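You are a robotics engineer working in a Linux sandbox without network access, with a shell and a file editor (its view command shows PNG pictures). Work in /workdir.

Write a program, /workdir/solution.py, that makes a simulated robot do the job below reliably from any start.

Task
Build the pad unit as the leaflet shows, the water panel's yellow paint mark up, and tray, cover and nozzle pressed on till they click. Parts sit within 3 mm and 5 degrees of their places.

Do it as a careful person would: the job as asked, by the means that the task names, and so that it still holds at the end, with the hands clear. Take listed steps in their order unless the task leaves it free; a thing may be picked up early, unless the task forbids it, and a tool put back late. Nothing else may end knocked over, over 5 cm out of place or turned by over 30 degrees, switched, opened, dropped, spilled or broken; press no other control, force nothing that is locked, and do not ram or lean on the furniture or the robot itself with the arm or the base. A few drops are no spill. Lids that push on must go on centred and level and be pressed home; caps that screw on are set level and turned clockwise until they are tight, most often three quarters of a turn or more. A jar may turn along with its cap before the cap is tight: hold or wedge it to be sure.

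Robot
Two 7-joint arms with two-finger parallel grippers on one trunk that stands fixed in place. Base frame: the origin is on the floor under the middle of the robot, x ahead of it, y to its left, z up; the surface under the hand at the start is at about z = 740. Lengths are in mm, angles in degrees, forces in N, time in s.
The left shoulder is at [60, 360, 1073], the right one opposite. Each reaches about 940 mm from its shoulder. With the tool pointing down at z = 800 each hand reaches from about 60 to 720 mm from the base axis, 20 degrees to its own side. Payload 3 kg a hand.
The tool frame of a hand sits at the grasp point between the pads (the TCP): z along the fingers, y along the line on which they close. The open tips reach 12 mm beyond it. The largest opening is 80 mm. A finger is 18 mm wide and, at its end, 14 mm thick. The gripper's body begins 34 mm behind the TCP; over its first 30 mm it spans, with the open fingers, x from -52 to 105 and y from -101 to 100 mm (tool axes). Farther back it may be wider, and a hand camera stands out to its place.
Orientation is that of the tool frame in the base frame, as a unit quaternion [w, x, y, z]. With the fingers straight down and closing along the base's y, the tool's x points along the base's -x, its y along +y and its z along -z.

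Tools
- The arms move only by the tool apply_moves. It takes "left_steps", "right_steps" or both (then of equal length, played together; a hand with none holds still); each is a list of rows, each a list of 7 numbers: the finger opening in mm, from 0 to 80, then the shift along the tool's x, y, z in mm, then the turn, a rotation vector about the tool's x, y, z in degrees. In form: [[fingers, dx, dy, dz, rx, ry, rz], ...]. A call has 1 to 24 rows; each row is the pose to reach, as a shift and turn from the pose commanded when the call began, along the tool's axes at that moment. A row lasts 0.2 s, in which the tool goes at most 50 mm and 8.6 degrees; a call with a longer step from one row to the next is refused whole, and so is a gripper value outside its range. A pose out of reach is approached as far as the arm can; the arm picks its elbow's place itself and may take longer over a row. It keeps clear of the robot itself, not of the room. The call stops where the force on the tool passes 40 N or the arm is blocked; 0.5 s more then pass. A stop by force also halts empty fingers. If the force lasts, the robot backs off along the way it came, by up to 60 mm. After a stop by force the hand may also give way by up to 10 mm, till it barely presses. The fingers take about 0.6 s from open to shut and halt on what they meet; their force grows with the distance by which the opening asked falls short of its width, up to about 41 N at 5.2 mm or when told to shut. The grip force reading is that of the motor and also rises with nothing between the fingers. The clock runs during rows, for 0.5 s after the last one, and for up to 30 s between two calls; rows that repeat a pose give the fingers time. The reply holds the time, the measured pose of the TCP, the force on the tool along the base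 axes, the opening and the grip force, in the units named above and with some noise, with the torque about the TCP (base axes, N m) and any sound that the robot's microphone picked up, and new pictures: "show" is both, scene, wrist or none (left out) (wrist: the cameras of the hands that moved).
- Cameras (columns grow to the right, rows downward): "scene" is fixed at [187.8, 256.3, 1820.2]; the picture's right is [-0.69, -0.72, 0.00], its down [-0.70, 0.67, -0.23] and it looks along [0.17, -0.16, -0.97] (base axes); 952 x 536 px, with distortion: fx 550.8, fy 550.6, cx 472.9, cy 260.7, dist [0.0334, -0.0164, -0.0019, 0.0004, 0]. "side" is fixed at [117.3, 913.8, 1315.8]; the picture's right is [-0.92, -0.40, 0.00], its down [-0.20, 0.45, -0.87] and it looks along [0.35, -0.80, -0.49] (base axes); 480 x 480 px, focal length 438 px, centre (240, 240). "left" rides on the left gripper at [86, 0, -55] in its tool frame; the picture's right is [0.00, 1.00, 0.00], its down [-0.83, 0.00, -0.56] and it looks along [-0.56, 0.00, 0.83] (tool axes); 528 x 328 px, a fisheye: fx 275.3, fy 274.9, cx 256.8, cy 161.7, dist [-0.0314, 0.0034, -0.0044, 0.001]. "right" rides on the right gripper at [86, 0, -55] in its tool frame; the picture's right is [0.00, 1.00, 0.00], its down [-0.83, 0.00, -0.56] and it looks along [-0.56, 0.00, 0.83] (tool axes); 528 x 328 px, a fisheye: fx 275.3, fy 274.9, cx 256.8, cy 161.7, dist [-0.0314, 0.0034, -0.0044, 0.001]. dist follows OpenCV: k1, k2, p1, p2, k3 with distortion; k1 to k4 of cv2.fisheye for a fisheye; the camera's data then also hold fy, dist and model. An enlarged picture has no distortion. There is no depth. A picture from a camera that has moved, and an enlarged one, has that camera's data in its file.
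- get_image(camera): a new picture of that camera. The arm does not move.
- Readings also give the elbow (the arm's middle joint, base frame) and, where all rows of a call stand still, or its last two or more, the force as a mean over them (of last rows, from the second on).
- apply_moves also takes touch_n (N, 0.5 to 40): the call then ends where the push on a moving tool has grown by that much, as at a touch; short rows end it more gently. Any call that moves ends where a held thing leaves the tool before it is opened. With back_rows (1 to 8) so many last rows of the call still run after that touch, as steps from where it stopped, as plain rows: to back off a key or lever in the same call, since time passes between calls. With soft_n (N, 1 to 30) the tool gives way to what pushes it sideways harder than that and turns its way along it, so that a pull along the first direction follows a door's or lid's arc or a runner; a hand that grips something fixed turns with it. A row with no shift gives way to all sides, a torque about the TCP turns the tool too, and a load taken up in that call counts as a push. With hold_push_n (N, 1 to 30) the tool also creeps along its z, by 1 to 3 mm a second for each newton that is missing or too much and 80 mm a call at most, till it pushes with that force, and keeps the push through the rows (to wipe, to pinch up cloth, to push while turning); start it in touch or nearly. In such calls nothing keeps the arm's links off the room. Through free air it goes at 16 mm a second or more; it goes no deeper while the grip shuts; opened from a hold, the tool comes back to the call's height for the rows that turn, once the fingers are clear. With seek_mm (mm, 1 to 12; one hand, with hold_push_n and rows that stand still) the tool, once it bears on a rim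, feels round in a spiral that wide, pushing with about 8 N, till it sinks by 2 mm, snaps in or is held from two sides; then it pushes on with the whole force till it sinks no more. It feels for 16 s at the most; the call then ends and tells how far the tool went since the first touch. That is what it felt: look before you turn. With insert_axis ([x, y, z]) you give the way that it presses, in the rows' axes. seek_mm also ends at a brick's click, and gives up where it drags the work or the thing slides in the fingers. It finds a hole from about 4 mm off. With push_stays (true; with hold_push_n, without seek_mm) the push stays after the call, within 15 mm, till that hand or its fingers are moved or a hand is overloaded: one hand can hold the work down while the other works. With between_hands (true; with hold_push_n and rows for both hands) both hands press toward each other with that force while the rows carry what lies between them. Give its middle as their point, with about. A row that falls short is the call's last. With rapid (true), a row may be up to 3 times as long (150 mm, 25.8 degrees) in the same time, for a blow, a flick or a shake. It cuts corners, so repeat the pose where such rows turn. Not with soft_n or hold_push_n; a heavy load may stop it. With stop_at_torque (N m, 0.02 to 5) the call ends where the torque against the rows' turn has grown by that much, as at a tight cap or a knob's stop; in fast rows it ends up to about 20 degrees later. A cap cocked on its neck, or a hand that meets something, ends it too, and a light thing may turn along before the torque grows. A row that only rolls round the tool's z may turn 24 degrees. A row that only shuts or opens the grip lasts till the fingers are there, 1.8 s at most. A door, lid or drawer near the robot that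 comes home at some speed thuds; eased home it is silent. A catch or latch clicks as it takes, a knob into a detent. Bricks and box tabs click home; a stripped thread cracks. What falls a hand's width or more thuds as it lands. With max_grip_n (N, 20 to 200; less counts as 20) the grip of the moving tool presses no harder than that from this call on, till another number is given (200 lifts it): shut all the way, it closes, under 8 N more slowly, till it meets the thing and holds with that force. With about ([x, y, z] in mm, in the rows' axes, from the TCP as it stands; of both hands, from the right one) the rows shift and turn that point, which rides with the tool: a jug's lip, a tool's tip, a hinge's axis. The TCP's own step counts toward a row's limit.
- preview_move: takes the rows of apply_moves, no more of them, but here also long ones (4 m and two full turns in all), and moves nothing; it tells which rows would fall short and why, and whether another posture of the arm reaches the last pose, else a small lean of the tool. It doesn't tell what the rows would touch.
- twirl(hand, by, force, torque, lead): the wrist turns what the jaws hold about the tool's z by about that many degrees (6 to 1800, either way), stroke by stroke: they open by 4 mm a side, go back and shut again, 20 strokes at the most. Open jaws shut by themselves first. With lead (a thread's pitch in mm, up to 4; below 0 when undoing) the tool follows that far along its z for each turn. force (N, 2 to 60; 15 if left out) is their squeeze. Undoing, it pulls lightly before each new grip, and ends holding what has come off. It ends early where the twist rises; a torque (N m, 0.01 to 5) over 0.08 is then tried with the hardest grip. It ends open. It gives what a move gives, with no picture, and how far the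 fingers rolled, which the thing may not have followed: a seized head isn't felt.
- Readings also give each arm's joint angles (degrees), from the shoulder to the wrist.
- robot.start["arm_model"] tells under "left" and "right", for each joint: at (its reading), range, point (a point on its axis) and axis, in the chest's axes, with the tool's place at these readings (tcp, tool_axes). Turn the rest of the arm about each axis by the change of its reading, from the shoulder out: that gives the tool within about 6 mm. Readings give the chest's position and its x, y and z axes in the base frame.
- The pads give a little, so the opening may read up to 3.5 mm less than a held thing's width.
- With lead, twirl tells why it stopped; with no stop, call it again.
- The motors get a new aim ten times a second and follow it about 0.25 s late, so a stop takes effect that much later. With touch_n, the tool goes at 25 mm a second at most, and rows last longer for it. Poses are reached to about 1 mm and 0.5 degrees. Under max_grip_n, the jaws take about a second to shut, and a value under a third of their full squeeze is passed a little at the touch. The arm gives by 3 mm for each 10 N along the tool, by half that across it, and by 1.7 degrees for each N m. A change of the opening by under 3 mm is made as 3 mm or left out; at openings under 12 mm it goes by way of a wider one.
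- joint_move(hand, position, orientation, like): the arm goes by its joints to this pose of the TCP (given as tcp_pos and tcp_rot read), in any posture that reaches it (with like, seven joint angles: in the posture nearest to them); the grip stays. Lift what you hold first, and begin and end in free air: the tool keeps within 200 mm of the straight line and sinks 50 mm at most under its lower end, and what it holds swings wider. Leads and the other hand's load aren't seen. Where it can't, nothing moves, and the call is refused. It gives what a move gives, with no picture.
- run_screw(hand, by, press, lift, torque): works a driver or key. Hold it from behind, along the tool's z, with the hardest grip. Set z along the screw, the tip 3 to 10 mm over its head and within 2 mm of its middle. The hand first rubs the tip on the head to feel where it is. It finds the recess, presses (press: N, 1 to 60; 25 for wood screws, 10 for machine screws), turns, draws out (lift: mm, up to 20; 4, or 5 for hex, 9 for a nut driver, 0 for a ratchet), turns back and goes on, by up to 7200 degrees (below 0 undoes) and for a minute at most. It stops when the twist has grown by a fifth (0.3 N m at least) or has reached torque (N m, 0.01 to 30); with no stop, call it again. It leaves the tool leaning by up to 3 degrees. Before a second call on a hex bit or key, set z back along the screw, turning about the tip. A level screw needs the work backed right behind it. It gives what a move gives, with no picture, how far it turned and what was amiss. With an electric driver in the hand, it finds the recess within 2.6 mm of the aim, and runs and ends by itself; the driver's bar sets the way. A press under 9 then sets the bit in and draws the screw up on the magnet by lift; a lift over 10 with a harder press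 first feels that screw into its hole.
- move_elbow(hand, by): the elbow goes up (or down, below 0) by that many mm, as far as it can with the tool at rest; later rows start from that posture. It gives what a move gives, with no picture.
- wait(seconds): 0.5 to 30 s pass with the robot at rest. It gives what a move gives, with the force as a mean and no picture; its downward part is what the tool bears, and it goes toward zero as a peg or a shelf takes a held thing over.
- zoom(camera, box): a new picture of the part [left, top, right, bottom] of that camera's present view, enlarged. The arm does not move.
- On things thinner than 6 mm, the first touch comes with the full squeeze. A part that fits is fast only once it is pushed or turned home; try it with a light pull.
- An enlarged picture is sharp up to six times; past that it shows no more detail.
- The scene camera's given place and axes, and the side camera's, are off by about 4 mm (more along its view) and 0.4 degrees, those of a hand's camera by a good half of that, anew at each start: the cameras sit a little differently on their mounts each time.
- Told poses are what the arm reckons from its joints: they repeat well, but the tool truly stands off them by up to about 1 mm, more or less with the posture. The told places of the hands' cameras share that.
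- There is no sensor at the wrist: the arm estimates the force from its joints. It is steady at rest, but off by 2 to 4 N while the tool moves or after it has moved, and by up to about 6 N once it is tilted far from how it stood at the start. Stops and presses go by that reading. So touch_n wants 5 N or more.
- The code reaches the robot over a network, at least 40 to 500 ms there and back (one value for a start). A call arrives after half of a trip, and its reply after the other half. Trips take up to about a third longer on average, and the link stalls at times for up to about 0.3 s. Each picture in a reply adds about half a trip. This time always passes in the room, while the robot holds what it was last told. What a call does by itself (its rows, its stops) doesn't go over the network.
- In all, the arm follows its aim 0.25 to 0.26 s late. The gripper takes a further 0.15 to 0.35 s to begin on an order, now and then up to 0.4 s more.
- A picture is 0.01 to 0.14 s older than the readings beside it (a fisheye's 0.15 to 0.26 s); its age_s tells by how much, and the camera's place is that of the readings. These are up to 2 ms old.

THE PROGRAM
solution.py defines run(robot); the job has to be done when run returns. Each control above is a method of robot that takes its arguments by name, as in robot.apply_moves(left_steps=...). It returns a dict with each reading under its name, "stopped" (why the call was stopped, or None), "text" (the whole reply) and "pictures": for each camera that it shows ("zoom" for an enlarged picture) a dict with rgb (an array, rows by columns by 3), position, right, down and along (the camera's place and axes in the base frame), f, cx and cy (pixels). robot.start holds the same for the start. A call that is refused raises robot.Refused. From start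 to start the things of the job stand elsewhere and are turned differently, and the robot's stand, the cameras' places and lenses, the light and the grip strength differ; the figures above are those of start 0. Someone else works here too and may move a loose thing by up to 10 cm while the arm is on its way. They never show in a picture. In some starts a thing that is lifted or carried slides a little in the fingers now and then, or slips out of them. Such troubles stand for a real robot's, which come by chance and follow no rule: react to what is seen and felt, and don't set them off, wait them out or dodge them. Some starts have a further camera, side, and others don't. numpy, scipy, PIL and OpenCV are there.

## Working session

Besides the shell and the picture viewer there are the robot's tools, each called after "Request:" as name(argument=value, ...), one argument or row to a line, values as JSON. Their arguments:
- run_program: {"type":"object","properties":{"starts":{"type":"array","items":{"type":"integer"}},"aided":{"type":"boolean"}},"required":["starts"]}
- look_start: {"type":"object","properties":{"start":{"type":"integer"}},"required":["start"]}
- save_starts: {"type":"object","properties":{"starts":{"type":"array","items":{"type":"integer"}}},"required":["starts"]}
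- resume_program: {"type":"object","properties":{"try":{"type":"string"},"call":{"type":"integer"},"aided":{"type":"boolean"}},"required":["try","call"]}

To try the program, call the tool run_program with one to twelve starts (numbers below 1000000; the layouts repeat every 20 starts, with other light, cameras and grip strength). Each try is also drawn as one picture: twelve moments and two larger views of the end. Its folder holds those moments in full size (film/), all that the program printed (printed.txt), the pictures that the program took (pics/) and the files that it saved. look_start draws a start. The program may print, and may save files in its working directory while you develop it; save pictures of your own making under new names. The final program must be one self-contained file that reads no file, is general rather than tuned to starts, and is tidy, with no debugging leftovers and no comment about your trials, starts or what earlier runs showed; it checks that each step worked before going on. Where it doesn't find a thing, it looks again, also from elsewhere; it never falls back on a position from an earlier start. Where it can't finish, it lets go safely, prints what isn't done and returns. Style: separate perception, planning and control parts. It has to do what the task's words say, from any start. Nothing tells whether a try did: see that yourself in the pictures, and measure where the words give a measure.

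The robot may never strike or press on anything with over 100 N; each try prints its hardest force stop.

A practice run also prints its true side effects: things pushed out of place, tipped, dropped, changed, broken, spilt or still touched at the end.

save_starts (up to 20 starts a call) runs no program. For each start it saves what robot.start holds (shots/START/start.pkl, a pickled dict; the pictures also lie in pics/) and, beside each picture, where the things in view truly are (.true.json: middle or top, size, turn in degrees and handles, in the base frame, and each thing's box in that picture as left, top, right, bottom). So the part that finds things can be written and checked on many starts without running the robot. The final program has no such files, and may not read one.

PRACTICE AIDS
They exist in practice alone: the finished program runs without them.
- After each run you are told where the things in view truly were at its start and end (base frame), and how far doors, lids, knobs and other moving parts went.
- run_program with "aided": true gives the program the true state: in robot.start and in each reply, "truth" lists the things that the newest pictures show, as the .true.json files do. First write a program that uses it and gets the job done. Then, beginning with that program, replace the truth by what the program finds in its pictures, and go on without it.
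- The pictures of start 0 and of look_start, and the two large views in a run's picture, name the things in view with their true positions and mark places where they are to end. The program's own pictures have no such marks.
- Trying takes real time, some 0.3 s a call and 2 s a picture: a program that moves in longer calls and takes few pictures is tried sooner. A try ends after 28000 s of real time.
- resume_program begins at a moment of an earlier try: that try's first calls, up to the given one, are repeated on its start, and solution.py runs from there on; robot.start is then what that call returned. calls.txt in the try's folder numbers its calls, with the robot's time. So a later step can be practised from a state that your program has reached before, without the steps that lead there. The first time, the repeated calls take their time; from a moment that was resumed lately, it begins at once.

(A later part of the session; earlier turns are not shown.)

```bash
cd /workdir; cat src/38_world.py src/42_fit.py
```

```text
# ==================================================================================================
# Perception: what is believed
# ==================================================================================================

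def looseness(part):
    """The covariance of a part about its seat."""
    return flat(0.6 * np.array(part.play), 0.2 * part.play[0]) + spread(0.15, 0.06)


def adjoint(T):
    """Takes a small motion in the axes of T to the axes in which T is given."""
    R, lever = T[:3, :3], np.cross(np.eye(3), T[:3, 3])
    return np.block([[R, np.radians(1) * lever @ R], [np.zeros((3, 3)), R]])


class World:
    """The poses of parts, hands and cameras, with the covariance of all their errors together.

    A thing may ride on a carrier: a part or a camera on a hand, a hand on its told pose. What one
    picture shows of two things thus tells how they stand to each other, whatever the camera's error."""

    def __init__(self):
        self.local, self.carrier, self.slot = {}, {}, {}
        self.covariance = np.zeros((0, 0))
        self.mounted = []
        self.taken_plots = PLOTS

    def __contains__(self, key):
        return key in self.local

    def __getitem__(self, key):
        carrier = self.carrier.get(key)
        return self.local[key] if carrier is None else self[carrier] @ self.local[key]

    def copy(self):
        other = World()
        other.take_over(self)
        return other

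    def take_over(self, other):
        for name, value in vars(other).items():
            setattr(self, name, value.copy())

    def place(self, key, T, covariance, carrier=None):
        """Starts afresh with a thing; T is its pose on its carrier."""
        if key not in self.slot:
            self.slot[key] = slice(len(self.covariance), len(self.covariance) + 6)
            self.covariance = np.pad(self.covariance, (0, 6))
        own = self.slot[key]
        self.covariance[own], self.covariance[:, own] = 0, 0
        self.covariance[own, own] = covariance
        self.local[key], self.carrier[key] = T, carrier

    def forget(self, key):
        self.local.pop(key, None)
        self.carrier.pop(key, None)

    def loosen(self, keys, covariance, frame):
        """Allows for these things having moved together, by a covariance about the given frame."""
        moves = np.zeros((len(self.covariance), 6))
        for key in keys:
            moves[self.slot[key]] = adjoint(inv(self[key]) @ frame)
        self.covariance += moves @ covariance @ moves.T

    def suppose(self, part, T, covariance):
        """Starts afresh with a part at about this pose. All parts that are not held ride on the base."""
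        self.place(part, T if part is BASE else inv(self[BASE]) @ T, spread(0, 0), None if part is BASE else BASE)
        self.loosen([part], covariance, part.solids.at(T).middle)

    def fade(self, key, kept, usual, covariance):
        """Keeps only a share of what is known of a pose that otherwise scatters so about a usual one."""
        own = self.slot[key]
        self.local[key] = between(usual, self.local[key], kept)
        self.covariance[own] *= kept
        self.covariance[:, own] *= kept
        self.covariance[own, own] += (1 - kept ** 2) * covariance

    def note_mounted(self, part):
        """From now on the part rides on what bears it."""
        self.place(part, inv(self[SUPPORT[part]]) @ self.nearest_seat(part), looseness(part), SUPPORT[part])
        self.mounted.append(part)

    def unsettle(self, part):
        """Allows for the base or a mounted part having shifted within its play."""
        if part is BASE:
            self.loosen([BASE], flat(0.6, 0.2), self[BASE])
        else:
            self.fade(part, 0.8, inv(self[SUPPORT[part]]) @ self.nearest_seat(part), looseness(part))

    def carry(self, key, carrier):
        """Hands a thing over to another carrier, where it is."""
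        T, own, moves = self[key], self.slot[key], np.eye(len(self.covariance))
        for holder, sign in ((self.carrier[key], 1), (carrier, -1)):
            moves[own, self.slot[holder]] += sign * adjoint(inv(T) @ self[holder])
        self.covariance = moves @ self.covariance @ moves.T
        self.local[key], self.carrier[key] = inv(self[carrier]) @ T, carrier

    def move(self, key, motion):
        """Moves a thing in its own axes, and leaves it as well known as it was."""
        own, moves = self.slot[key], np.eye(len(self.covariance))
        moves[own, own] = adjoint(inv(motion))
        self.covariance = moves @ self.covariance @ moves.T
        self.local[key] = self.local[key] @ motion

    def correct(self, change):
        for key, own in self.slot.items():
            if key in self:
                self.local[key] = self.local[key] @ from_twist(change[own])

    def slopes(self, key, points, ways):
        """How far points of a thing move along the given ways with each of the errors."""
        slopes = np.zeros((len(points), len(self.covariance)))
        while key in self.slot:
            T = self[key]
            levers = np.radians(np.cross(points - T[:3, 3], ways))
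            slopes[:, self.slot[key]] = np.c_[ways @ T[:3, :3], levers @ T[:3, :3]]
            key = self.carrier[key]
        return slopes

    def offset_slopes(self, key, other, points):
        """The slopes of where these points of one thing are relative to another, along x, y and z."""
        points, ways = np.repeat(points, 3, 0), np.tile(np.eye(3), (len(points), 1))
        return self.slopes(key, points, ways) - self.slopes(other, points, ways)

    def doubt(self, key, other, points):
        """The largest standard deviations along x, y and z of these points, relative to another thing."""
        slopes = self.offset_slopes(key, other, points)
        return np.sqrt((slopes @ self.covariance * slopes).sum(1)).reshape(-1, 3).max(0)

    @property
    def parts(self):
        return [part for part in (BASE, *ORDER) if part in self]

    @property
    def board(self):
        return self[BASE] @ inv(BASE_ON_BOARD)

    def off_board(self, points):
        """How far points lie beyond the board's edges, seen from above."""
        return np.linalg.norm((np.abs(apply(inv(self.board), points)[..., :2]) - BOARD_SIZE).clip(0), axis=-1)

    def seat(self, part):
        """Where the part belongs, as the part that bears it stands now."""
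        return self[SUPPORT[part]] @ inv(SUPPORT[part].seat) @ part.seat

    def nearest_seat(self, part):
        return nearest_turn(part, self.seat(part), self[part])

    def places(self, part):
        """Where a part belongs by what bears it, and where by the base. It is best left halfway between."""
        seat = self.nearest_seat(part)
        return seat, nearest_turn(part, self[BASE] @ part.seat, seat)

    def miss(self, part):
        """How far to the side a part's middle is from the farther of its two places."""
        middle = part.solids.middle[:3, 3]
        return max(np.linalg.norm((apply(self[part], middle) - apply(T, middle))[:2]) for T in self.places(part))

    def feet_offsets(self, part):
        """How far a part's feet are from where they belong, in the seat's axes."""
        return apply(inv(self.nearest_seat(part)) @ self[part], part.feet) - part.feet

    def over_seat(self, part):
        """Tells whether a part is in the unit or above it, roughly in line with its seat."""
        return part in self and np.abs(self.feet_offsets(part)[:, :2]).max() < 45

    def solids(self, without=()):
        things = (part.solids.at(self[part]) for part in self.parts if part not in without)
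        return sum(things, BOARD_FIXTURES.at(self.board))


# ==================================================================================================
# Perception: fitting outlines to pictures
# ==================================================================================================

PEAKS = 5             # how many edges are kept along each search line
REACH = 32            # steps to each side along a search line
LEAST_SUPPORT = 0.42  # the share of a part's edges that must be found to follow it,
FAIR_SUPPORT = 0.55   # to know it anew,
GOOD_SUPPORT = 0.62   # to try no other match nearby,
SURE_SUPPORT = 0.7    # and to look for it nowhere else


class Picture:
    """An enlarged, hence undistorted, picture, and the robot's body as it stood in it."""

    def __init__(self, data, camera, screens):
        self.rgb, self.camera, self.screens = data["rgb"], camera, screens
        self.f, self.centre = data["f"], np.array([data["cx"], data["cy"]])
        self.size = np.array(self.rgb.shape[1::-1])
        self.levels = self.rgb.astype(np.float32) + 16

    def project(self, view, points):
        local = (points - view[:3, 3]) @ view[:3, :3]
        return local[..., :2] / np.maximum(local[..., 2:], 1e-3) * self.f + self.centre

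    def shows(self, pixels, margin=0):
        return ((pixels >= margin) & (pixels <= self.size - 1 - margin)).all(-1)

    def light(self, blur):
        """The picture in proportion to the light, so that blurring leaves its edges in place."""
        return cv2.GaussianBlur(self.levels ** 2, (0, 0), blur)

    def tints(self, blur):
        """How light, how warm and how green each pixel is."""
        red, green, blue = np.moveaxis(cv2.GaussianBlur(np.log(self.levels), (0, 0), blur), -1, 0)
        return np.stack([(red + green + blue) / 3, red - blue, green - (red + blue) / 2], -1)

    def roughness(self, scale):
        """How much fine pattern there is about each pixel, at `scale` pixels to the millimetre."""
        grey = cv2.GaussianBlur(np.log(self.levels).mean(2), (0, 0), max(0.7, 0.25 * scale))
        slope = np.hypot(*np.gradient(grey)) * max(1.0, 0.35 * scale)
        return cv2.GaussianBlur(np.clip(slope / 0.045 - 0.25, 0, 1), (0, 0), max(1.2, 1.1 * scale))[..., None]


def model_error(outline):
    """How closely the true edges keep to an outline."""
    return 1.2 if outline.ragged else 0.25


def trust(outline):
    """How much an edge counts. Where a ragged one seems to lie depends on the view and the background."""
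    return 0.4 if outline.ragged else 1.0


def look_up(image, pixels):
    grid = pixels.reshape(len(pixels), -1, 2).astype(np.float32)
    values = cv2.remap(image, grid, None, cv2.INTER_LINEAR, borderMode=cv2.BORDER_REPLICATE)
    return values.reshape(*pixels.shape[:-1], -1)


def visible_pieces(world, part, eye, screens):
    """The pieces of a part's outline that can be seen from the eye, the edge that each is on, and
    the side (1 or -1) on which the part lies where a piece is on its silhouette."""
    outline, T = part.outline, world[part]
    pieces, edge = outline.pieces(apply(inv(T), eye))
    pieces, body = apply(T, pieces), outline.body.at(T)
    middle = pieces[:, PIECE_POINTS // 2]
    aside = unit(np.cross(middle - eye, pieces[:, -1] - pieces[:, 0]))
    covered = [body.hide(eye, 2 * (middle + way * aside) - eye, 0).astype(int) for way in (1.2, -1.2)]
    side = covered[0] - covered[1]
    others = sum((other.outline.body.at(world[other]) for other in world.parts if other is not part), body + screens)
    if BASE in world:
        others += BOARD_FIXTURES.at(world.board)
    seen = np.flatnonzero(side) if outline.ragged else np.arange(len(side))
    hidden = others.hide(eye, pieces[seen][:, [0, PIECE_POINTS // 2, -1]].reshape(-1, 3)).reshape(-1, 3)
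    seen = seen[~hidden.any(1)]
    return pieces[seen], edge[seen], side[seen]


@dataclass
class Readings:
    """For each piece of outline: what edges lie across it, and how it would move with each error."""

    slopes: np.ndarray       # pixels across the piece for each error of the world
    peaks: np.ndarray        # where the edges lie, in pixels from the piece
    strengths: np.ndarray
    clutter: np.ndarray      # how much edge strength there is to a pixel of search line
    width: np.ndarray        # how closely the true edge is expected
    chance: np.ndarray       # that it shows at all
    weight: np.ndarray       # less than 1, since the pieces of one edge share their errors
    owner: np.ndarray
    ways: np.ndarray         # the direction in the room that lies across the piece

    @staticmethod
    def joined(several):
        return Readings(*(np.concatenate(columns) for columns in zip(*(vars(one).values() for one in several))))

    def odds(self, moved, width, rows=slice(None)):
        """For pieces moved so far, how well each edge explains them, against none doing so."""
        off = (self.peaks[rows] - moved[..., None]) / width[..., None]
        scale = self.chance[rows] / (1 - self.chance[rows]) / (2.5 * width * self.clutter[rows])
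        return self.strengths[rows] * scale[..., None] * np.exp(-0.5 * off ** 2)


def read_edges(world, picture, part, covariance):
    """Searches across each visible piece of the part's outline, as far as the covariance asks."""
    view, outline = world[picture.camera], part.outline
    pieces, edge, side = visible_pieces(world, part, view[:3, 3], picture.screens)
    pixels = picture.project(view, pieces)
    usable = picture.shows(pixels, 3).all(1) & (np.linalg.norm(pixels[:, -1] - pixels[:, 0], axis=1) > 3)
    pieces, pixels, edge, side = (values[usable] for values in (pieces, pixels, edge, side))
    length = np.linalg.norm(pixels[:, -1] - pixels[:, 0], axis=1)
    normals = unit(np.gradient(pixels, axis=1))[..., ::-1] * [-1, 1]
    middle, normal = pixels[:, PIECE_POINTS // 2], normals[:, PIECE_POINTS // 2]
    offsets = middle[None] - middle[:, None]
    crowded = ((np.abs(normal @ normal.T) > 0.97) & (np.abs((offsets * normal[:, None]).sum(2)) < 2.5)
               & (np.linalg.norm(offsets, axis=2) < 0.7 * length[:, None] + 2.5) & (edge != edge[:, None])).any(1)
    keep = (side != 0) | ~crowded
    if keep.sum() < 3:
        return None
    points, pixels, normals, normal, edge, side, length = (
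        values[keep] for values in (pieces[:, PIECE_POINTS // 2], pixels, normals, normal, edge, side, length))

    local = apply(inv(view), points)
    scale = picture.f / local[:, 2]
    ways = np.c_[normal, -(normal * local[:, :2]).sum(1) / local[:, 2]] * scale[:, None] @ view[:3, :3].T
    slopes = world.slopes(part, points, ways) - world.slopes(picture.camera, points, ways)
    reach = 3 * np.sqrt((slopes @ covariance * slopes).sum(1)) + 5
    step = max(1.0, np.percentile(reach, 80) / REACH, np.median(scale) * (0.5 if outline.ragged else 0.15))

    lines = pixels[:, None] + step * np.arange(-REACH - 1, REACH + 2)[:, None, None] * normals[:, None]
    if outline.ragged:
        profile = look_up(picture.roughness(np.median(scale)), lines).mean(2)
        rise = np.maximum((profile[:, 2:, 0] - profile[:, :-2, 0]) * side[:, None], 0)
        response = contrast = rise / step * max(1.2, 1.1 * np.median(scale)) * 0.3
    else:
        profile = look_up(picture.light(0.55 * step), lines).mean(2)
        change = (profile[:, 2:] - profile[:, :-2]) / 2
        response = np.sqrt((change ** 2).mean(2))
        response *= np.where(change.mean(2) * (side * outline.tone)[:, None] < 0, 0.3, 1)
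        contrast = response / profile[:, 1:-1].mean(2) / 2
    before, here, after = response[:, :-2], response[:, 1:-1], response[:, 2:]
    floor = np.maximum(0.008, 2.5 * np.percentile(contrast, 25, axis=1, keepdims=True))
    strength = np.where(contrast > floor, contrast / (contrast + 0.05), 0)[:, 1:-1] * (here > before) * (here >= after)
    place = step * (np.arange(1 - REACH, REACH) + 0.5 * (before - after) / np.minimum(before - 2 * here + after, -1e-9))
    near = np.abs(np.arange(1 - REACH, REACH) * step) < np.maximum(reach, 10 * step)[:, None]
    best = np.argsort(-strength * near, axis=1)[:, :PEAKS]
    clutter = ((strength * near).sum(1) + 0.6) / near.sum(1) / step
    width = np.hypot(0.45 * step, scale * model_error(outline))
    weight = trust(outline) * np.bincount(edge)[edge] ** -0.5 * np.minimum(length / 12, 1) * np.where(side != 0, 1, 0.5)
    return Readings(slopes, np.take_along_axis(np.where(strength > 0, place, 0), best, 1),
                    np.take_along_axis(strength * near, best, 1), clutter, width, np.where(side != 0, 0.85, 0.55),
                    weight, np.full(len(edge), part), unit(ways))


def sample_matches(readings, covariance, count=400):
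    """Likely errors, found by matching piece after piece in many ways at once (a particle filter)."""
    errors, covariance, weights = np.zeros((count, len(covariance))), covariance.copy(), np.ones(count)
    random = np.random.default_rng(0)
    promise = readings.strengths.max(1) * readings.chance / readings.clutter * readings.weight ** 0.5
    for row in np.argsort(-promise * random.uniform(0.3, 1, len(promise)))[:150]:
        gain = covariance @ readings.slopes[row]
        variance = gain @ readings.slopes[row] + (1.5 * readings.width[row]) ** 2
        moved = errors @ readings.slopes[row]
        odds = np.c_[readings.odds(moved, np.sqrt(variance), row), np.ones(count)].cumsum(1)
        choice = (odds < random.uniform(0, odds[:, -1])[:, None]).sum(1)
        surprise = np.where(choice < PEAKS, readings.peaks[row, choice % PEAKS] - moved,
                            random.normal(0, np.sqrt(variance), count))
        errors += np.outer(surprise, gain / variance)
        covariance -= np.outer(gain, gain / variance)
        weights *= odds[:, -1] ** 0.5
        weights /= weights.sum()
        if (weights ** 2).sum() > 2.5 / count:
            errors, weights = errors[random.choice(count, count, p=weights)], np.ones(count)
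    return errors[random.choice(count, 6, p=weights / weights.sum())]


def polish(readings, covariance, so_far, error):
    """The nearest best error by reweighted least squares, its covariance, and the evidence for it: the
    logarithm of how much likelier the readings are with the outlines there than with nothing there.

    The readings were taken with the error `so_far` already allowed for."""
    slopes = readings.slopes
    for blur in (1.6, 1.3, 1, 1, 1, 1):
        odds = readings.odds(slopes @ (error - so_far), blur * readings.width)
        total = odds.sum(1)
        target = (odds * readings.peaks).sum(1) / np.maximum(total, 1e-12) + slopes @ so_far
        weighted = slopes.T * (total / (1 + total) * readings.weight / readings.width ** 2)
        shrink = np.linalg.inv(np.eye(len(covariance)) + covariance @ weighted @ slopes)
        error = shrink @ covariance @ weighted @ target
    surprise = error @ weighted @ (target - slopes @ error)
    evidence = (readings.weight @ np.log((1 + total) * (1 - readings.chance))
                + (np.linalg.slogdet(shrink)[1] - surprise) / 2)
    return error, shrink @ covariance, evidence, total


def share_found(readings, found, part):
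    """The share of a part's edges that were found. The direction that is worst borne out counts for
    half, since a part that has slid along its length still matches on its long sides."""
    own = readings.owner == part
    weight, ways = (readings.weight * readings.chance)[own], readings.ways[own]
    overall = weight @ found[own] / (weight.sum() + 0.5)
    directional = np.linalg.solve(ways.T * weight @ ways + np.eye(3) / 2,
                                  ways.T * weight * found[own] @ ways + overall * np.eye(3) / 2)
    return (overall + np.linalg.eigvals(directional).real.min()) / 2


@dataclass
class Fit:
    world: World          # as it is in the light of some pictures
    support: dict         # for each part, the share of its edges that were found
    evidence: float
    error: np.ndarray     # by which the world was corrected
    reach: np.ndarray     # the covariance within which a better fit may still lie


def improve(world, pictures, parts, last, search=True):
    """The distinct fits that are found from an earlier one on, the best first."""
    found = [read_edges(last.world, picture, part, last.reach) for picture in pictures for part in parts]
    if not any(found):
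        return [last]
    readings, fits = Readings.joined(filter(None, found)), []
    starts = [last.error, *(last.error + sample_matches(readings, last.reach) if search else ())]
    optima = [polish(readings, world.covariance, last.error, start) for start in starts]
    for error, left, evidence, odds in sorted(optima, key=lambda optimum: -optimum[2]):
        if all(np.abs(readings.slopes @ (error - other.error) / readings.width).max() > 5 for other in fits):
            trial = world.copy()
            trial.correct(error)
            trial.covariance = (left + left.T) / 2
            support = {part: share_found(readings, odds / (1 + odds), part) for part in parts}
            fits.append(Fit(trial, support, evidence, error, 4 * left + 0.03 * last.reach))
    return fits


def fit(world, pictures, parts):
    """Fits the outlines of these parts to the pictures. If the first part fits poorly, other ways are tried."""
    start = Fit(world.copy(), dict.fromkeys(parts, 0.0), 0.0, np.zeros(len(world.covariance)), world.covariance)
    fits = []
    for rough in improve(world, pictures, parts, start)[:3]:
        better = improve(world, pictures, parts, rough)[0]
        fits.append(improve(world, pictures, parts, better, search=False)[0])
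        if all(fits[-1].support[part] >= GOOD_SUPPORT for part in parts[:1]):
            break
    return max(fits, key=lambda one: one.evidence)


def explain(world, pictures, parts):
    """A fit of those of the parts that show in the pictures."""
    result = fit(world, pictures, parts)
    if any(0 < share < LEAST_SUPPORT for share in result.support.values()):
        rest = explain(world, pictures, [part for part in parts if result.support[part] >= LEAST_SUPPORT])
        DEV['rejected'] = result  #D
        return replace(rest, support={**dict.fromkeys(parts, 0.0), **rest.support})
    return result


def follow(world, pictures, part, others, motion, frame, least):
    """Fits a part that may have moved by a covariance about a frame, taking it to have moved no more than
    the pictures call for. Gives None if it does not show in them."""
    results = []
    for scale, doubt, needed in ((0.02, 0, least), (1, 3, least), (8, 6, least + 0.13)):
        trial = world.copy()
        trial.loosen([part], scale * motion, frame)
        result = explain(trial, pictures, [part, *others])
        result.evidence -= doubt
        DEV['follow'] = DEV.get('follow', []) * (doubt > 0) + [result]  #D
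        if result.support[part] >= needed:
            results.append(result)
    return max(results, key=lambda result: result.evidence, default=None)


def panel_end(world, picture, end):
    """The middle of one end of the panel's top, as x and y in the axes of its seat. Seen from straight
    above, the end stands out light against the frame's dark leg."""
    x, y = np.meshgrid(np.arange(-25, 25.1, 0.25), np.arange(111, 138, 0.25))
    points = apply(world.seat(PANEL), np.dstack([x, end * y, np.full(x.shape, -PANEL.foot[2])]))
    grey = look_up(picture.tints(0.7), picture.project(world[picture.camera], points))[..., 0]
    dark, light = np.median(grey[y > 134]), np.percentile(grey[y < 120], 85)
    strips = np.pad(np.uint8(grey > dark + 0.55 * (light - dark)), 20)
    filled = cv2.morphologyEx(strips, cv2.MORPH_CLOSE, np.ones((17, 17), np.uint8))[20:-20, 20:-20]
    return np.array([np.average(x, weights=filled * (y < 122) + 1e-9),
                     end * (y.min() + np.ptp(y) * filled[np.abs(x) < 15].mean())])


def nut_roll(world, picture):
    """By how many degrees the nozzle has rolled about its own axis, as the edges of its six-sided nut show."""
    view, T = world[picture.camera], world[NOZZLE]
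    eye = apply(inv(T), view[:3, 3])
    scale = picture.f / np.linalg.norm(eye)
    slope = np.dstack(np.gradient(picture.tints(0.25 * scale)[..., 0])[::-1]) * scale
    nudges = scale * np.array(list(itertools.product(np.linspace(-1, 1, 9), repeat=2)))

    def sharpness(roll):
        flats = [[11.5 * direction(angle + side) + z * Z for side, z in ((-30, 0), (30, 0), (30, 12), (-30, 12))]
                 for angle in range(roll, roll + 360, 60) if direction(angle) @ eye > 0.15 * np.linalg.norm(eye[:2])]
        corners = picture.project(view, apply(T, flats))
        first, last = corners.reshape(-1, 2), np.roll(corners, 1, 1).reshape(-1, 2)
        across = (last - first)[:, ::-1] * [-1, 1]
        points = np.linspace(first, last, 12)[1:-1] + nudges[:, None, None]
        contrast = np.abs((look_up(slope, points) * unit(across)).sum(-1).mean(1))
        return np.average(contrast / (contrast + 1.5), 1, np.linalg.norm(across, axis=1)).max()
    return max(range(-30, 30), key=sharpness)


def foresee(world, view, screens, parts):
    """The world with the covariance that it would have after a picture of these parts from this pose."""
    trial, eye = world.copy(), view[:3, 3]
    trial.place("trial camera", view, spread(1, 0.2))
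    known = np.zeros_like(trial.covariance)
    for part in parts:
        pieces, edge, side = visible_pieces(world, part, eye, screens)
        points = pieces[:, PIECE_POINTS // 2]
        rays, local = points - eye, apply(inv(view), points)
        ways = np.cross(unit(rays), pieces[:, -1] - pieces[:, 0])
        distance = np.linalg.norm(rays, axis=1)
        weight = (trust(part.outline) * np.bincount(edge)[edge] ** -0.5 * np.where(side != 0, 0.8, 0.2)
                  * np.minimum(np.linalg.norm(ways, axis=1) * 50 / distance, 1)
                  * (np.abs(local[:, :2]) < [1.1, 0.6] * local[:, 2:]).all(1))
        slopes = trial.slopes(part, points, unit(ways)) - trial.slopes("trial camera", points, unit(ways))
        known += slopes.T * weight / (model_error(part.outline) ** 2 + (distance / 1000) ** 2) @ slopes
    trial.covariance = np.linalg.solve(np.eye(len(known)) + trial.covariance @ known, trial.covariance)
    return trial
```

```bash
cd /workdir; head -60 runs/046_start153/log.txt | cut -c1-260
```

```text
  3     5 follow right 2 1.7s 31.0 want [-28 -32   0 131   0  81 -28] off 0.3
  4     7 follow left 2 2.0s 45.0 want [-28 -32   0 131   0  81 -28] off 0.1
  6     8 #0 track l pads 0.45 d0.0/0.0
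  7     8 #1 track r pads 0.73 d0.0/0.0
  9     8 #2 identify s base 0.76 d1.6/0.3
  9     8    in view 1.00 support 0.76
 11     8 #3 identify s frame 0.78 d7.8/0.4 T-B[ 0.6 -2.  -0.3] y-90.0 t90
 11     8    in view 1.00 support 0.78
 12     8 #4 identify s panel 0.85 d6.2/1.6 T-B[-2.1 -2.9 -0.5] y-36.0 t90
 12     8    in view 0.90 support 0.85
 12     8    distinction 0.028
 12     8 #5 identify s panel 0.85 d6.2/1.6 T-B[-2.1 -2.9 -0.5] y-36.0 t90
 12     8    in view 0.90 support 0.85
 12     8    distinction 0.447
 12     8    ends panel 0.419 0.419
 13     8 #6 identify s cover 0.86 d3.3/0.3 T-B[ 1.3 -2.3  0.4] y0.0 t0
 13     8    in view 1.00 support 0.86
 14     8 #7 identify s tray 0.65 d3.3/1.1 T-B[-1.4 -2.   0.2] y-71.0 t0
 14     8    in view 1.00 support 0.65
 14     8    distinction 0.073
 14     8 #8 identify s tray 0.63 d3.0/1.1 T-B[-1.8 -2.   0.2] y-71.0 t0
 14     8    in view 1.00 support 0.63
 14     8    distinction 0.025
 15     8 #9 identify s tray 0.34 d6.8/0.4 T-B[131.8 -38.2  12.5] y-71.0 t0
 15     8    in view 1.00 support 0.07
 15     8    distinction 0.009
 15     8 #10 identify s tray 0.42 d1.6/0.3 T-B[131.8 -46.4  12.5] y-71.0 t0
 15     8    in view 1.00 support 0.15
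 15     8    distinction 0.027
 16     8 #11 identify s tray 0.30 d1.4/0.8 T-B[-17.4  42.2   0.5] y-71.0 t0
 16     8    in view 1.00 support 0.30
 16     8    distinction 0.025
 16     8 #12 identify s tray 0.34 d14.1/4.3 T-B[-24.8  31.    0.5] y-71.0 t0
 16     8    in view 1.00 support 0.34
 16     8    distinction 0.059
 17     8 #13 identify s tray 0.53 d2.0/1.3 T-B[-1.9  0.  -0.7] y-71.0 t0
 17     8    in view 1.00 support 0.53
 17     8    distinction 0.162
 17     8 #14 identify s tray 0.46 d5.2/1.4 T-B[-3.5  5.1 -0.6] y-71.0 t0
 17     8    in view 1.00 support 0.46
 17     8    distinction 0.020
 18     8 #15 identify s tray 0.45 d13.7/0.3 T-B[134.1 -31.6  11.5] y-71.0 t0
 18     8    in view 1.00 support 0.18
 18     8    distinction 0.021
 18     8 #16 identify s tray 0.48 d13.7/0.3 T-B[133.5 -31.6  11.4] y-71.0 t0
 18     8    in view 1.00 support 0.21
 18     8    distinction 0.024
 19     8 #17 identify s tray 0.33 d4.7/0.1 T-B[-16.6  46.7  -0.5] y-71.0 t0
 19     8    in view 0.98 support 0.33
 19     8    distinction 0.047
 19     8 #18 identify s tray 0.37 d8.8/3.4 T-B[-21.1  49.1  -0.5] y-71.0 t0
 19     8    in view 0.96 support 0.37
 19     8    distinction 0.222
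 20     8 #19 identify s tray 0.50 d7.1/1.7 T-B[ 5.4  1.4 -2.8] y-71.0 t0
 20     8    in view 1.00 support 0.50
 20     8    distinction 0.188
 20     8 #20 identify s tray 0.49 d7.4/1.7 T-B[ 5.6  1.6 -2.8] y-71.0 t0
 20     8    in view 1.00 support 0.49
 20     8    distinction 0.086
 21     8 #21 identify s tray 0.64 d8.1/0.4 T-B[-12.7  -6.5  -2.9] y-71.0 t0
```

```bash
cd /workdir; sed -n 60,200p runs/046_start153/log.txt | cut -c1-260 | grep -v "in view\|distinction"
```

```text
 21     8 #21 identify s tray 0.64 d8.1/0.4 T-B[-12.7  -6.5  -2.9] y-71.0 t0
 21     8 #22 identify s tray 0.62 d8.3/0.4 T-B[-12.9  -6.5  -2.9] y-71.0 t0
 22     8 #23 identify s tray 0.47 d4.0/0.1 T-B[128.6 -51.9   9.2] y-71.0 t0
 22     8 #24 identify s tray 0.49 d4.5/0.6 T-B[128.8 -52.2   9.2] y-71.0 t0
 22     8    ends tray 0.047 0.047
 23     8 #25 identify s strainer 0.79 d3.7/3.2 T-B[-1.9 -2.5  0. ] y105.0 t0
 24     8 #26 identify s nozzle 0.83 d3.2/2.2 T-B[-2.  -3.2 -0. ] y175.0 t90
 24     8 #27 identify s nozzle 0.65 d2.3/11.5 T-B[-2.3 -1.8  0. ] y175.0 t90
 26     8 #28 track lr base 0.67 d7.4/0.2; strainer 0.67 d7.5/0.2 T-B[ 3.8  2.3 -0.1] y105.0 t0; frame 0.80 d6.9/0.2 T-B[ 5.1  2.4 -1. ] y-90.0 t90; panel 0.66 d7.3/0.3 T-B[ 3.2  1.  -0.4] y-36.0 t90; tray 0.71 d7.3/0.2 T-B[ 3.9  2.8 -0.6] y-71.0 t0; cover 0.8
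 27     8 plots taken [np.float64(-144.0), np.float64(0.0), np.float64(144.0), np.float64(288.0)]
 28     8 #29 follow 0.85:46*,0.83:36,0.83:30 s frame 0.85 d0.1/0.0 T-B[ 5.1  2.4 -0.9] y-90.0 t90
 29     8 #30 follow 0.83:2*,0.84:-2,0.84:-7 s panel 0.83 d0.1/0.1 T-B[ 3.3  1.2 -0.4] y-36.0 t90
 29     8    ends panel 0.414 0.833
 30     8 #31 follow 0.88:15*,0.88:7,0.88:1 s cover 0.88 d0.1/0.0 T-B[ 5.8  2.2 -1. ] y0.0 t0
 31     8 #32 follow 0.75:7*,0.75:-1,0.75:-8 s tray 0.75 d0.2/0.1 T-B[ 4.   2.8 -0.6] y-71.0 t0
 31     8    ends tray 0.058 0.105
 32     8 #33 follow 0.78:1*,0.78:-6,0.79:-10 s strainer 0.78 d0.0/0.4 T-B[ 3.8  2.3 -0.1] y105.0 t0
 33     8 #34 follow 0.83:3*,0.83:-4,0.83:-10 s nozzle 0.83 d0.0/0.0 T-B[3.8 1.9 0.2] y175.0 t90
 33     8 plan strainer ('left', '7.6', array([  0.,   0.,  24.,  97., 139., -10.]), 54, array([ 67.,  31.,   0., 114.,   3.,  24.,  -8.]), array([485., -17., 758.]))
 36    33 follow left 3 25.5s 95.0 want [ 67  31   0 114   3  24  -8] off 1.3
 38    35 #35 follow 0.74:-8*,0.76:-9,0.74:-14 l strainer 0.74 d1.7/0.6 T-B[3.6 0.7 0.2] y105.0 t0
 38    35 moved by 1.7
 43    43 #36 follow 0.51:-8,0.61:-10*,0.71:-16 l strainer 0.61 d1.0/0.2 T-B[2.7 0.3 0.3] y105.0 t0
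 43    43 moved by 1.0
 45    48 grip left strainer 36.5 43.0 [ 1.3  3.  -0.5]
 49    53 #37 follow 0.61:-5*,0.66:-11,0.64:-19 l strainer 0.61 d0.5/0.3 T-B[ 1.  -0.8  1.3] y104.0 t0
 51    56 follow left 3 3.4s 28.0 want [ 42  24  -1 131  -9  13  20] off 0.2
 53    58 #38 follow 0.00:-3,0.44:-12*,0.79:-22 l strainer 0.44 d0.7/0.9 T-B[ 1.4 -0.7 -0.8] y137.0 t2; base 0.53 d0.8/0.1 T-B[ 4.8  1.2 -0.4] y-90.0 t0
 53    58 views right 0 []
 55    58 #39 follow 0.61:-10*,0.62:-17,0.72:-23 lr strainer 0.61 d1.2/0.6 T-B[ 2.5 -0.9 -1.1] y137.0 t2; base 0.49 d1.5/0.0 T-B[ 5.2  2.6 -0.4] y-90.0 t0
 55    58   > strainer off [ 1.4  0.7 44.7 -0.3  0.5  0. ] doubt [0.32 0.38 0.24] ('slid', array([ 0.7, -0.4, -1.8,  0.5,  0.1, -0.2]))
 59    63 #40 follow 0.56:-10*,0.59:-16,0.70:-21 lr strainer 0.56 d0.4/1.2 T-B[ 3.1 -0.5 -0.1] y137.0 t2; base 0.50 d0.3/0.0 T-B[ 5.   2.8 -0.5] y-90.0 t0
 59    63   > strainer off [-0.   0.5 13.6  1.3  0.3 -0. ] doubt [0.28 0.36 0.22] ('slid', array([ 0.6, -0.6, -2.2,  0.1,  1.2, -0.1]))
 63    67 #41 follow 0.59:-1*,0.59:-8,0.60:-15 lr strainer 0.59 d0.3/0.5 T-B[ 2.9 -1.3 -0.2] y137.0 t1; base 0.52 d0.4/0.0 T-B[ 5.1  3.1 -0.5] y-90.0 t0
 63    67   > strainer off [ 0.3  0.3 13.7  0.6  0.3 -0.1] doubt [0.26 0.35 0.2 ] ('slid', array([ 0.6, -0.7, -2.2,  0.1,  1.6, -0.1]))
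 64    70 down [ 0.5 -0.2  8.9] False [2.3 0.8 1.2]
 67    71 #42 follow 0.64:-9*,0.65:-16,0.69:-25 lr strainer 0.64 d0.2/0.3 T-B[ 3.2 -0.6 -0.5] y137.0 t1; base 0.46 d0.1/0.0 T-B[ 5.2  3.1 -0.5] y-90.0 t0
 67    71   > strainer off [0.3 0.5 9.  0.2 0.2 0.1] doubt [0.27 0.37 0.23] ('slid', array([ 0.5, -0.7, -2.3, -0. ,  2. , -0.2]))
 67    71 TROUBLE the strainer has not gone down to its seat
 70    76 #43 follow 0.44:1*,0.64:-7,0.70:-11 l strainer 0.44 d0.3/0.1 T-B[ 3.2 -1.2 -0.1] y137.0 t1; base 0.60 d1.0/0.0 T-B[ 5.5  2.1 -0.5] y-90.0 t0
 70    76 views right 0 []
 72    76 #44 follow 0.55:-1*,0.56:-9,0.77:-18 lr strainer 0.55 d0.2/0.2 T-B[ 3.2 -1.3  0.1] y137.0 t1; base 0.51 d1.2/0.0 T-B[ 5.5  1.  -0.6] y-90.0 t0
 72    76   > strainer off [-1.  -1.4 43.4  0.4  0.5  0. ] doubt [0.25 0.32 0.2 ] ('slid', array([ 0.6, -0.6, -2.4,  0.1,  2.1, -0.3]))
 76    81 #45 follow 0.69:2*,0.69:-6,0.70:-13 lr strainer 0.69 d0.1/0.1 T-B[ 2.9 -1.4 -0. ] y137.0 t1; base 0.59 d0.4/0.0 T-B[ 5.1  0.8 -0.5] y-90.0 t0
 76    81   > strainer off [-0.5  0.6 14.5  0.1  0.1  0.2] doubt [0.24 0.29 0.2 ] ('slid', array([ 0.6, -0.7, -2.4,  0.1,  2.1, -0.3]))
 77    85 down [ 0.7 -0.3  6.9] False [3.9 2.1 0.7]
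 80    86 #46 follow 0.69:1*,0.68:-7,0.68:-13 lr strainer 0.69 d0.4/0.3 T-B[ 3.4 -1.3  0.6] y137.0 t1; base 0.60 d0.7/0.0 T-B[ 5.3  0.1 -0.6] y-90.0 t0
 80    86   > strainer off [0.  0.3 6.9 0.1 0.2 0.2] doubt [0.26 0.33 0.22] ('slid', array([ 0.9, -0.7, -2.4,  0.1,  2.4, -0.3]))
 80    86 TROUBLE the strainer has not gone down to its seat
 83    90 #47 follow 0.00:10,0.51:1*,0.70:-5 l strainer 0.51 d1.1/1.6 T-B[ 1.6 -0.9  0.1] y137.0 t1; base 0.77 d0.4/0.0 T-B[ 5.5  0.4 -0.6] y-90.0 t0
 83    90 views right 0 []
 85    90 #48 follow 0.56:-4*,0.53:-9,0.53:-15 lr strainer 0.56 d1.1/0.3 T-B[ 2.4 -1.5 -0.3] y137.0 t1; base 0.56 d0.3/0.1 T-B[ 5.6  0.1 -0.6] y-90.0 t0
 85    90   > strainer off [-0.3 -0.1 43.7  1.5  1.1  0.2] doubt [0.27 0.34 0.19] ('slid', array([-0.1, -0.6, -2.9,  0.5,  4. , -0.5]))
 89    96 #49 follow 0.69:0*,0.81:-8,0.81:-15 lr strainer 0.69 d0.5/0.2 T-B[ 3.  -1.3  0. ] y137.0 t3; base 0.58 d0.5/0.1 T-B[ 5.4 -0.4 -0.6] y-90.0 t0
 89    96   > strainer off [-0.5  0.2 13.4 -0.3 -0.  -0.1] doubt [0.26 0.33 0.2 ] ('slid', array([ 0.3, -0.6, -2.8,  0.6,  3.9, -0.5]))
 90   100 down [0.8 0.3 5.6] False [ 2.2  2.3 -0.7]
 93   101 #50 follow 0.76:3*,0.78:-4,0.66:-11 lr strainer 0.76 d0.3/0.3 T-B[ 3.3 -1.2 -0.2] y137.0 t2; base 0.62 d0.7/0.0 T-B[ 5.1 -0.3 -0.6] y-90.0 t0
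 93   101   > strainer off [ 1.1  0.1  5.6 -0.1  0.1 -0.2] doubt [0.28 0.33 0.22] ('slid', array([ 0.5, -0.7, -2.8,  0.8,  4.1, -0.4]))
 99   107 #51 follow 0.00:-1,0.53:-19*,0.48:-21 lrs strainer 0.53 d2.2/0.8 T-B[ 6.1 -0.2 -4.5] y137.0 t0; base 0.60 d0.4/0.0 T-B[ 5.4  0.  -0.6] y-90.0 t0
 99   107   > FINAL False strainer off [ 0.2  0.1  3.9  0.6  0.4 -0.3] doubt [0.24 0.31 0.28]
 99   107 miss strainer 0.3
102   114 follow left 3 7.0s 75.0 want [-28 -32   0 131   0  81 -28] off 0.2
105   117 #52 follow 0.84:38*,0.84:33,0.84:28 s frame 0.84 d0.2/0.1 T-B[ 6.4  0.3 -1.5] y-90.0 t90
106   117 #53 follow 0.83:2*,0.84:-2,0.85:-7 s panel 0.83 d0.3/0.1 T-B[ 5.5 -0.7 -0. ] y-29.0 t90
106   117    ends panel 0.455 1.288
107   117 #54 follow 0.88:13*,0.87:6,0.87:-0 s cover 0.88 d0.1/0.0 T-B[ 7.1  0.  -1.7] y0.0 t0
108   117 #55 follow 0.77:5*,0.79:1,0.78:-6 s tray 0.77 d0.4/0.1 T-B[ 5.4  0.4 -0.7] y-71.0 t0
108   117    ends tray 0.058 0.163
109   117 #56 follow 0.82:0*,0.82:-5,0.82:-11 s nozzle 0.82 d0.3/0.0 T-B[ 5.5 -0.4  0.3] y175.0 t90
109   117 plan frame ('right', '6.9', array([ -23., -128.,  112.,  127.,    0.,  127.]), 40.3, array([  58.,   29.,    0.,  108.,    0.,   44., -123.]), array([484., -15., 799.]))
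112   125 follow right 3 8.1s 95.0 want [  58   29    0  108    0   44 -123] off 2.4
114   126 #57 follow 0.65:-2,0.69:-0*,0.67:-7 r frame 0.69 d3.2/0.2 T-B[ 3.6 -0.4 -0.7] y-90.0 t90
114   126 moved by 3.4
119   135 #58 follow 0.63:3*,0.57:-3,0.65:-7 r frame 0.63 d0.2/0.1 T-B[ 3.7 -0.4 -0.7] y-90.0 t90
119   135 moved by 0.4
121   139 grip right frame 12.2 42.8 [ 0.8 -0.3  2.7]
125   145 #59 follow 0.85:4*,0.84:-2,0.86:-9 r frame 0.85 d1.5/0.2 T-B[ 3.6 -0.6 -0.6] y-90.0 t90
131   156 follow right 5 11.3s 131.0 want [  44   -9    0  164 -133   72  -19] off 1.8
133   157 #60 follow 0.68:-1,0.91:3*,0.92:-4 r frame 0.91 d1.5/0.9 T-B[ 0.7 -1.   2.6] y-89.0 t1; base 0.00 d0.0/0.0 T-B[ 4.9  0.2 -0.4] y-90.0 t0
133   157 views left 29 [([81, 141, 348], 8.9, 10.2), ([162, 0, 348], 9.7, 10.9), ([-81, 141, 348], 9.1, 11.0)]
135   162 follow left 2 4.8s 84.0 want [  8  10   0 106  46  89  56] off 0.5
142   163 #61 follow 0.75:14*,0.78:-15,0.72:-3 lllrss frame 0.75 d1.9/0.3 T-B[-0.1  0.6  1.7] y-89.0 t1; base 0.00 d0.4/0.0 T-B[ 4.5  0.2 -0.4] y-90.0 t0
142   163   > frame off [-1.1 -2.4 95.  -0.5 -0.3  1. ] doubt [1.31 1.11 0.75] ('slid', array([ 0.5, -0.3, -0.4,  1. ,  0.2, -0.3]))
150   170 #62 follow 0.72:20*,0.66:3,0.68:-7 lllrss frame 0.72 d1.5/0.3 T-B[0.7 0.5 0.3] y-90.0 t0; base 0.70 d4.0/0.1 T-B[ 0.5  0.3 -0.4] y-90.0 t0
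150   170   > frame off [-4.8  0.3 66.5  0.1  0.1  0.2] doubt [0.17 0.13 0.53] ('slid', array([ 1.5, -0.3, -0.5,  1. , -0.1, -0.2]))
158   176 #63 follow 0.69:24*,0.69:12,0.70:6 lllrss frame 0.69 d0.5/0.3 T-B[0.  0.5 1.1] y-90.0 t0; base 0.66 d0.7/0.2 T-B[-0.2  0.4 -0.4] y-90.0 t0
158   176   > frame off [-1.5  0.3 64.6  0.1  0.3  0.1] doubt [0.14 0.12 0.37] ('slid', array([ 1.1, -0.3,  0.2,  1.2, -0.4, -0.2]))
169   194 #64 follow 0.71:38*,0.74:25,0.72:21 lllrsss frame 0.71 d1.2/0.3 T-B[-0.1  0.7  0.3] y-90.0 t0; base 0.74 d0.2/0.0 T-B[-0.1  0.3 -0.4] y-90.0 t0
169   194   > frame off [ 0.2 -0.8 45.5 -0.2  0.1  0. ] doubt [0.12 0.11 0.36] ('slid', array([ 1.7, -0.2,  0.4,  1.3, -0.1, -0.2]))
171   204 down [ 0.1 -0.2 -0. ] False [-1.   0.3  2.2]
179   205 #65 follow 0.70:37*,0.71:34,0.72:28 lllrsss frame 0.70 d1.9/0.2 T-B[ 0.4  1.  -1. ] y-90.0 t0; base 0.77 d0.1/0.0 T-B[-0.3  0.3 -0.4] y-90.0 t0
179   205   > frame off [-0.6 -0.5  1.8  0.1  0.1  0.1] doubt [0.11 0.1  0.32] ('slid', array([ 3. , -0.2,  0.5,  1.4, -0.3, -0.2]))
191   213 #66 follow 0.75:82,0.77:90*,0.76:76 lllrrrsss frame 0.77 d1.0/0.2 T-B[-0.1  1.2 -1.1] y-90.0 t0; base 0.73 d0.4/0.0 T-B[-0.3  0.7 -0.5] y-90.0 t0
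191   213   > FINAL False frame off [-0.5 -0.5  0.8 -0.   0.2  0.1] doubt [0.1  0.08 0.25]
191   213 miss frame 0.4
196   227 follow right 4 13.3s 118.0 want [-28 -32   0 131   0  81 -28] off 0.2
199   232 follow left 2 3.8s 84.0 want [-28 -32   0 131   0  81 -28] off 0.3
201   234 #67 follow 0.83:2*,0.84:-2,0.84:-7 s panel 0.83 d0.1/0.1 T-B[-0.1 -0.3 -0.4] y-28.0 t90
201   234    ends panel 0.414 1.702
202   234 #68 follow 0.88:14*,0.88:7,0.88:1 s cover 0.88 d0.4/0.1 T-B[ 1.2  0.7 -1. ] y0.0 t0
203   234 #69 follow 0.71:3*,0.75:-3,0.72:-10 s tray 0.71 d0.3/0.1 T-B[-0.2  0.7 -0.7] y-71.0 t0
203   234    ends tray 0.064 0.227
204   234 #70 follow 0.83:3*,0.83:-4,0.83:-10 s nozzle 0.83 d0.2/0.0 T-B[-0.3  0.4 -0. ] y175.0 t90
204   234 plan panel ('left', '10.1', array([   0., -106.,   60.,  -69.,  -69.,  -69.]), 69, array([66., 43.,  0., 56., -0., 81., 66.]), array([ 489.,  -16., 1051.]))
207   243 follow left 3 9.7s 93.0 want [66 43  0 56  0 81 66] off 2.7
209   244 #71 follow 0.54:-3*,0.78:-6,0.79:-9 l panel 0.54 d0.6/0.1 T-B[-0.1  0.2 -0.4] y-28.0 t90
209   244    ends panel -0.011 1.691
209   244 moved by 0.8
214   253 #72 follow 0.52:-2*,0.74:-6,0.75:-9 l panel 0.52 d0.1/0.0 T-B[ 0.   0.2 -0.4] y-28.0 t90
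214   253    ends panel 0.220 1.911
214   253 moved by 0.1
216   258 grip left panel 40.9 43.3 [0.9 0.9 1. ]
220   263 #73 follow 0.71:-2*,0.76:-6,0.78:-12 l panel 0.71 d2.8/1.2 T-B[1.9 0.4 1.3] y2.0 t90
224   271 follow left 4 7.9s 94.0 want [ 11 -21   0 131  92  80  69] off 0.5
226   272 #74 follow 0.73:-1*,0.75:-6,0.76:-13 l panel 0.73 d0.2/0.2 T-B[-0.9  1.7 -2.2] y90.0 t1; frame 0.00 d0.0/0.0 T-B[ 0.1  1.  -0.3] y-90.0 t0; base 0.00 d0.0/0.0 T-B[-0.2  0.9 -0.5] y-90.0 t0
226   272 views right 90 [([-28, -157, 343], 28.0, 29.2), ([-80, -138, 343], 28.1, 29.3), ([28, -157, 343], 28.3, 30.0)]
229   279 follow right 3 6.7s 102.0 want [  35  -41   -1  128   -3   58 -129] off 1.1
236   280 #75 follow 0.69:-13*,0.69:-24,0.76:-26 lrrrss panel 0.69 d2.1/0.7 T-B[ 0.7  0.8 -1.6] y90.0 t1; frame 0.70 d0.5/0.1 T-B[-0.1  0.4 -0.3] y-90.0 t0; base 0.64 d0.7/0.1
236   280   > panel off [  1.4  -0.6 306.1  -0.4  -0.2  -0.6] doubt [1.01 0.99 1.24] ('slid', array([ 0.4, -0.3,  0.1, -0.1,  0.8, -0.7]))
244   286 #76 follow 0.77:-4*,0.77:-12,0.78:-18 lrrrss panel 0.77 d0.5/0.2 T-B[ 1.   0.6 -1.9] y90.0 t1; frame 0.72 d0.1/0.0 T-B[-0.2  0.4 -0.4] y-90.0 t0; base 0.63 d0.2/0.1
244   286   > panel off [ -0.2   0.3 277.4   0.3  -0.   -0.2] doubt [0.75 0.87 1.19] ('slid', array([ 0.1, -0.4,  0.3, -0.2,  1. , -0.5]))
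254   305 #77 follow 0.75:0*,0.75:-7,0.75:-15 lrrrss panel 0.75 d0.5/0.1 T-B[ 0.8  1.1 -1.2] y90.0 t1; frame 0.72 d0.1/0.0 T-B[-0.2  0.3 -0.4] y-90.0 t0; base 0.67 d0.1/0.1
254   305   > panel off [ -0.4  -0.3 256.6  -0.3   0.2  -0.2] doubt [0.71 0.84 1.17] ('slid', array([-0. , -0.5,  0.3, -0.2,  0.8, -0.5]))
261   318 #78 follow 0.78:16*,0.81:9,0.82:2 lrrs panel 0.78 d0.6/0.1 T-B[ 1.3  1.7 -1.1] y90.0 t1; frame 0.66 d0.4/0.0 T-B[-0.4 -0.  -0.4] y-90.0 t0; base 0.77 d0.2/0.0 T-B[-0.4  0.1 -0.6] y-90.0 t0
261   318   > panel off [ -0.5   0.7 111.5  -0.2   0.2  -0.1] doubt [0.76 1.17 1.35] ('slid', array([ 0. , -0.5,  0.7, -0.2,  0.9, -0.5]))
261   318 second panel ('right', '3.4', array([  0.,   0., 113., 127., 127.,   0.]), 65, array([ 39.,  -2.,   0.,  96.,   0.,  86., -51.]), None)
263   324 follow right 2 5.8s 77.0 want [ 39  -2   0  96   0  86 -51] off 5.0
266   325 #79 follow 0.77:-1*,0.79:-7,0.79:-13 lr panel 0.77 d0.4/0.2 T-B[ 1.4  1.3 -0.7] y90.0 t1; frame 0.00 d0.1/0.0 T-B[-0.3  0.1 -0.4] y-90.0 t0; base 0.00 d0.1/0.0 T-B[-0.3  0.2 -0.6] y-90.0 t0
```

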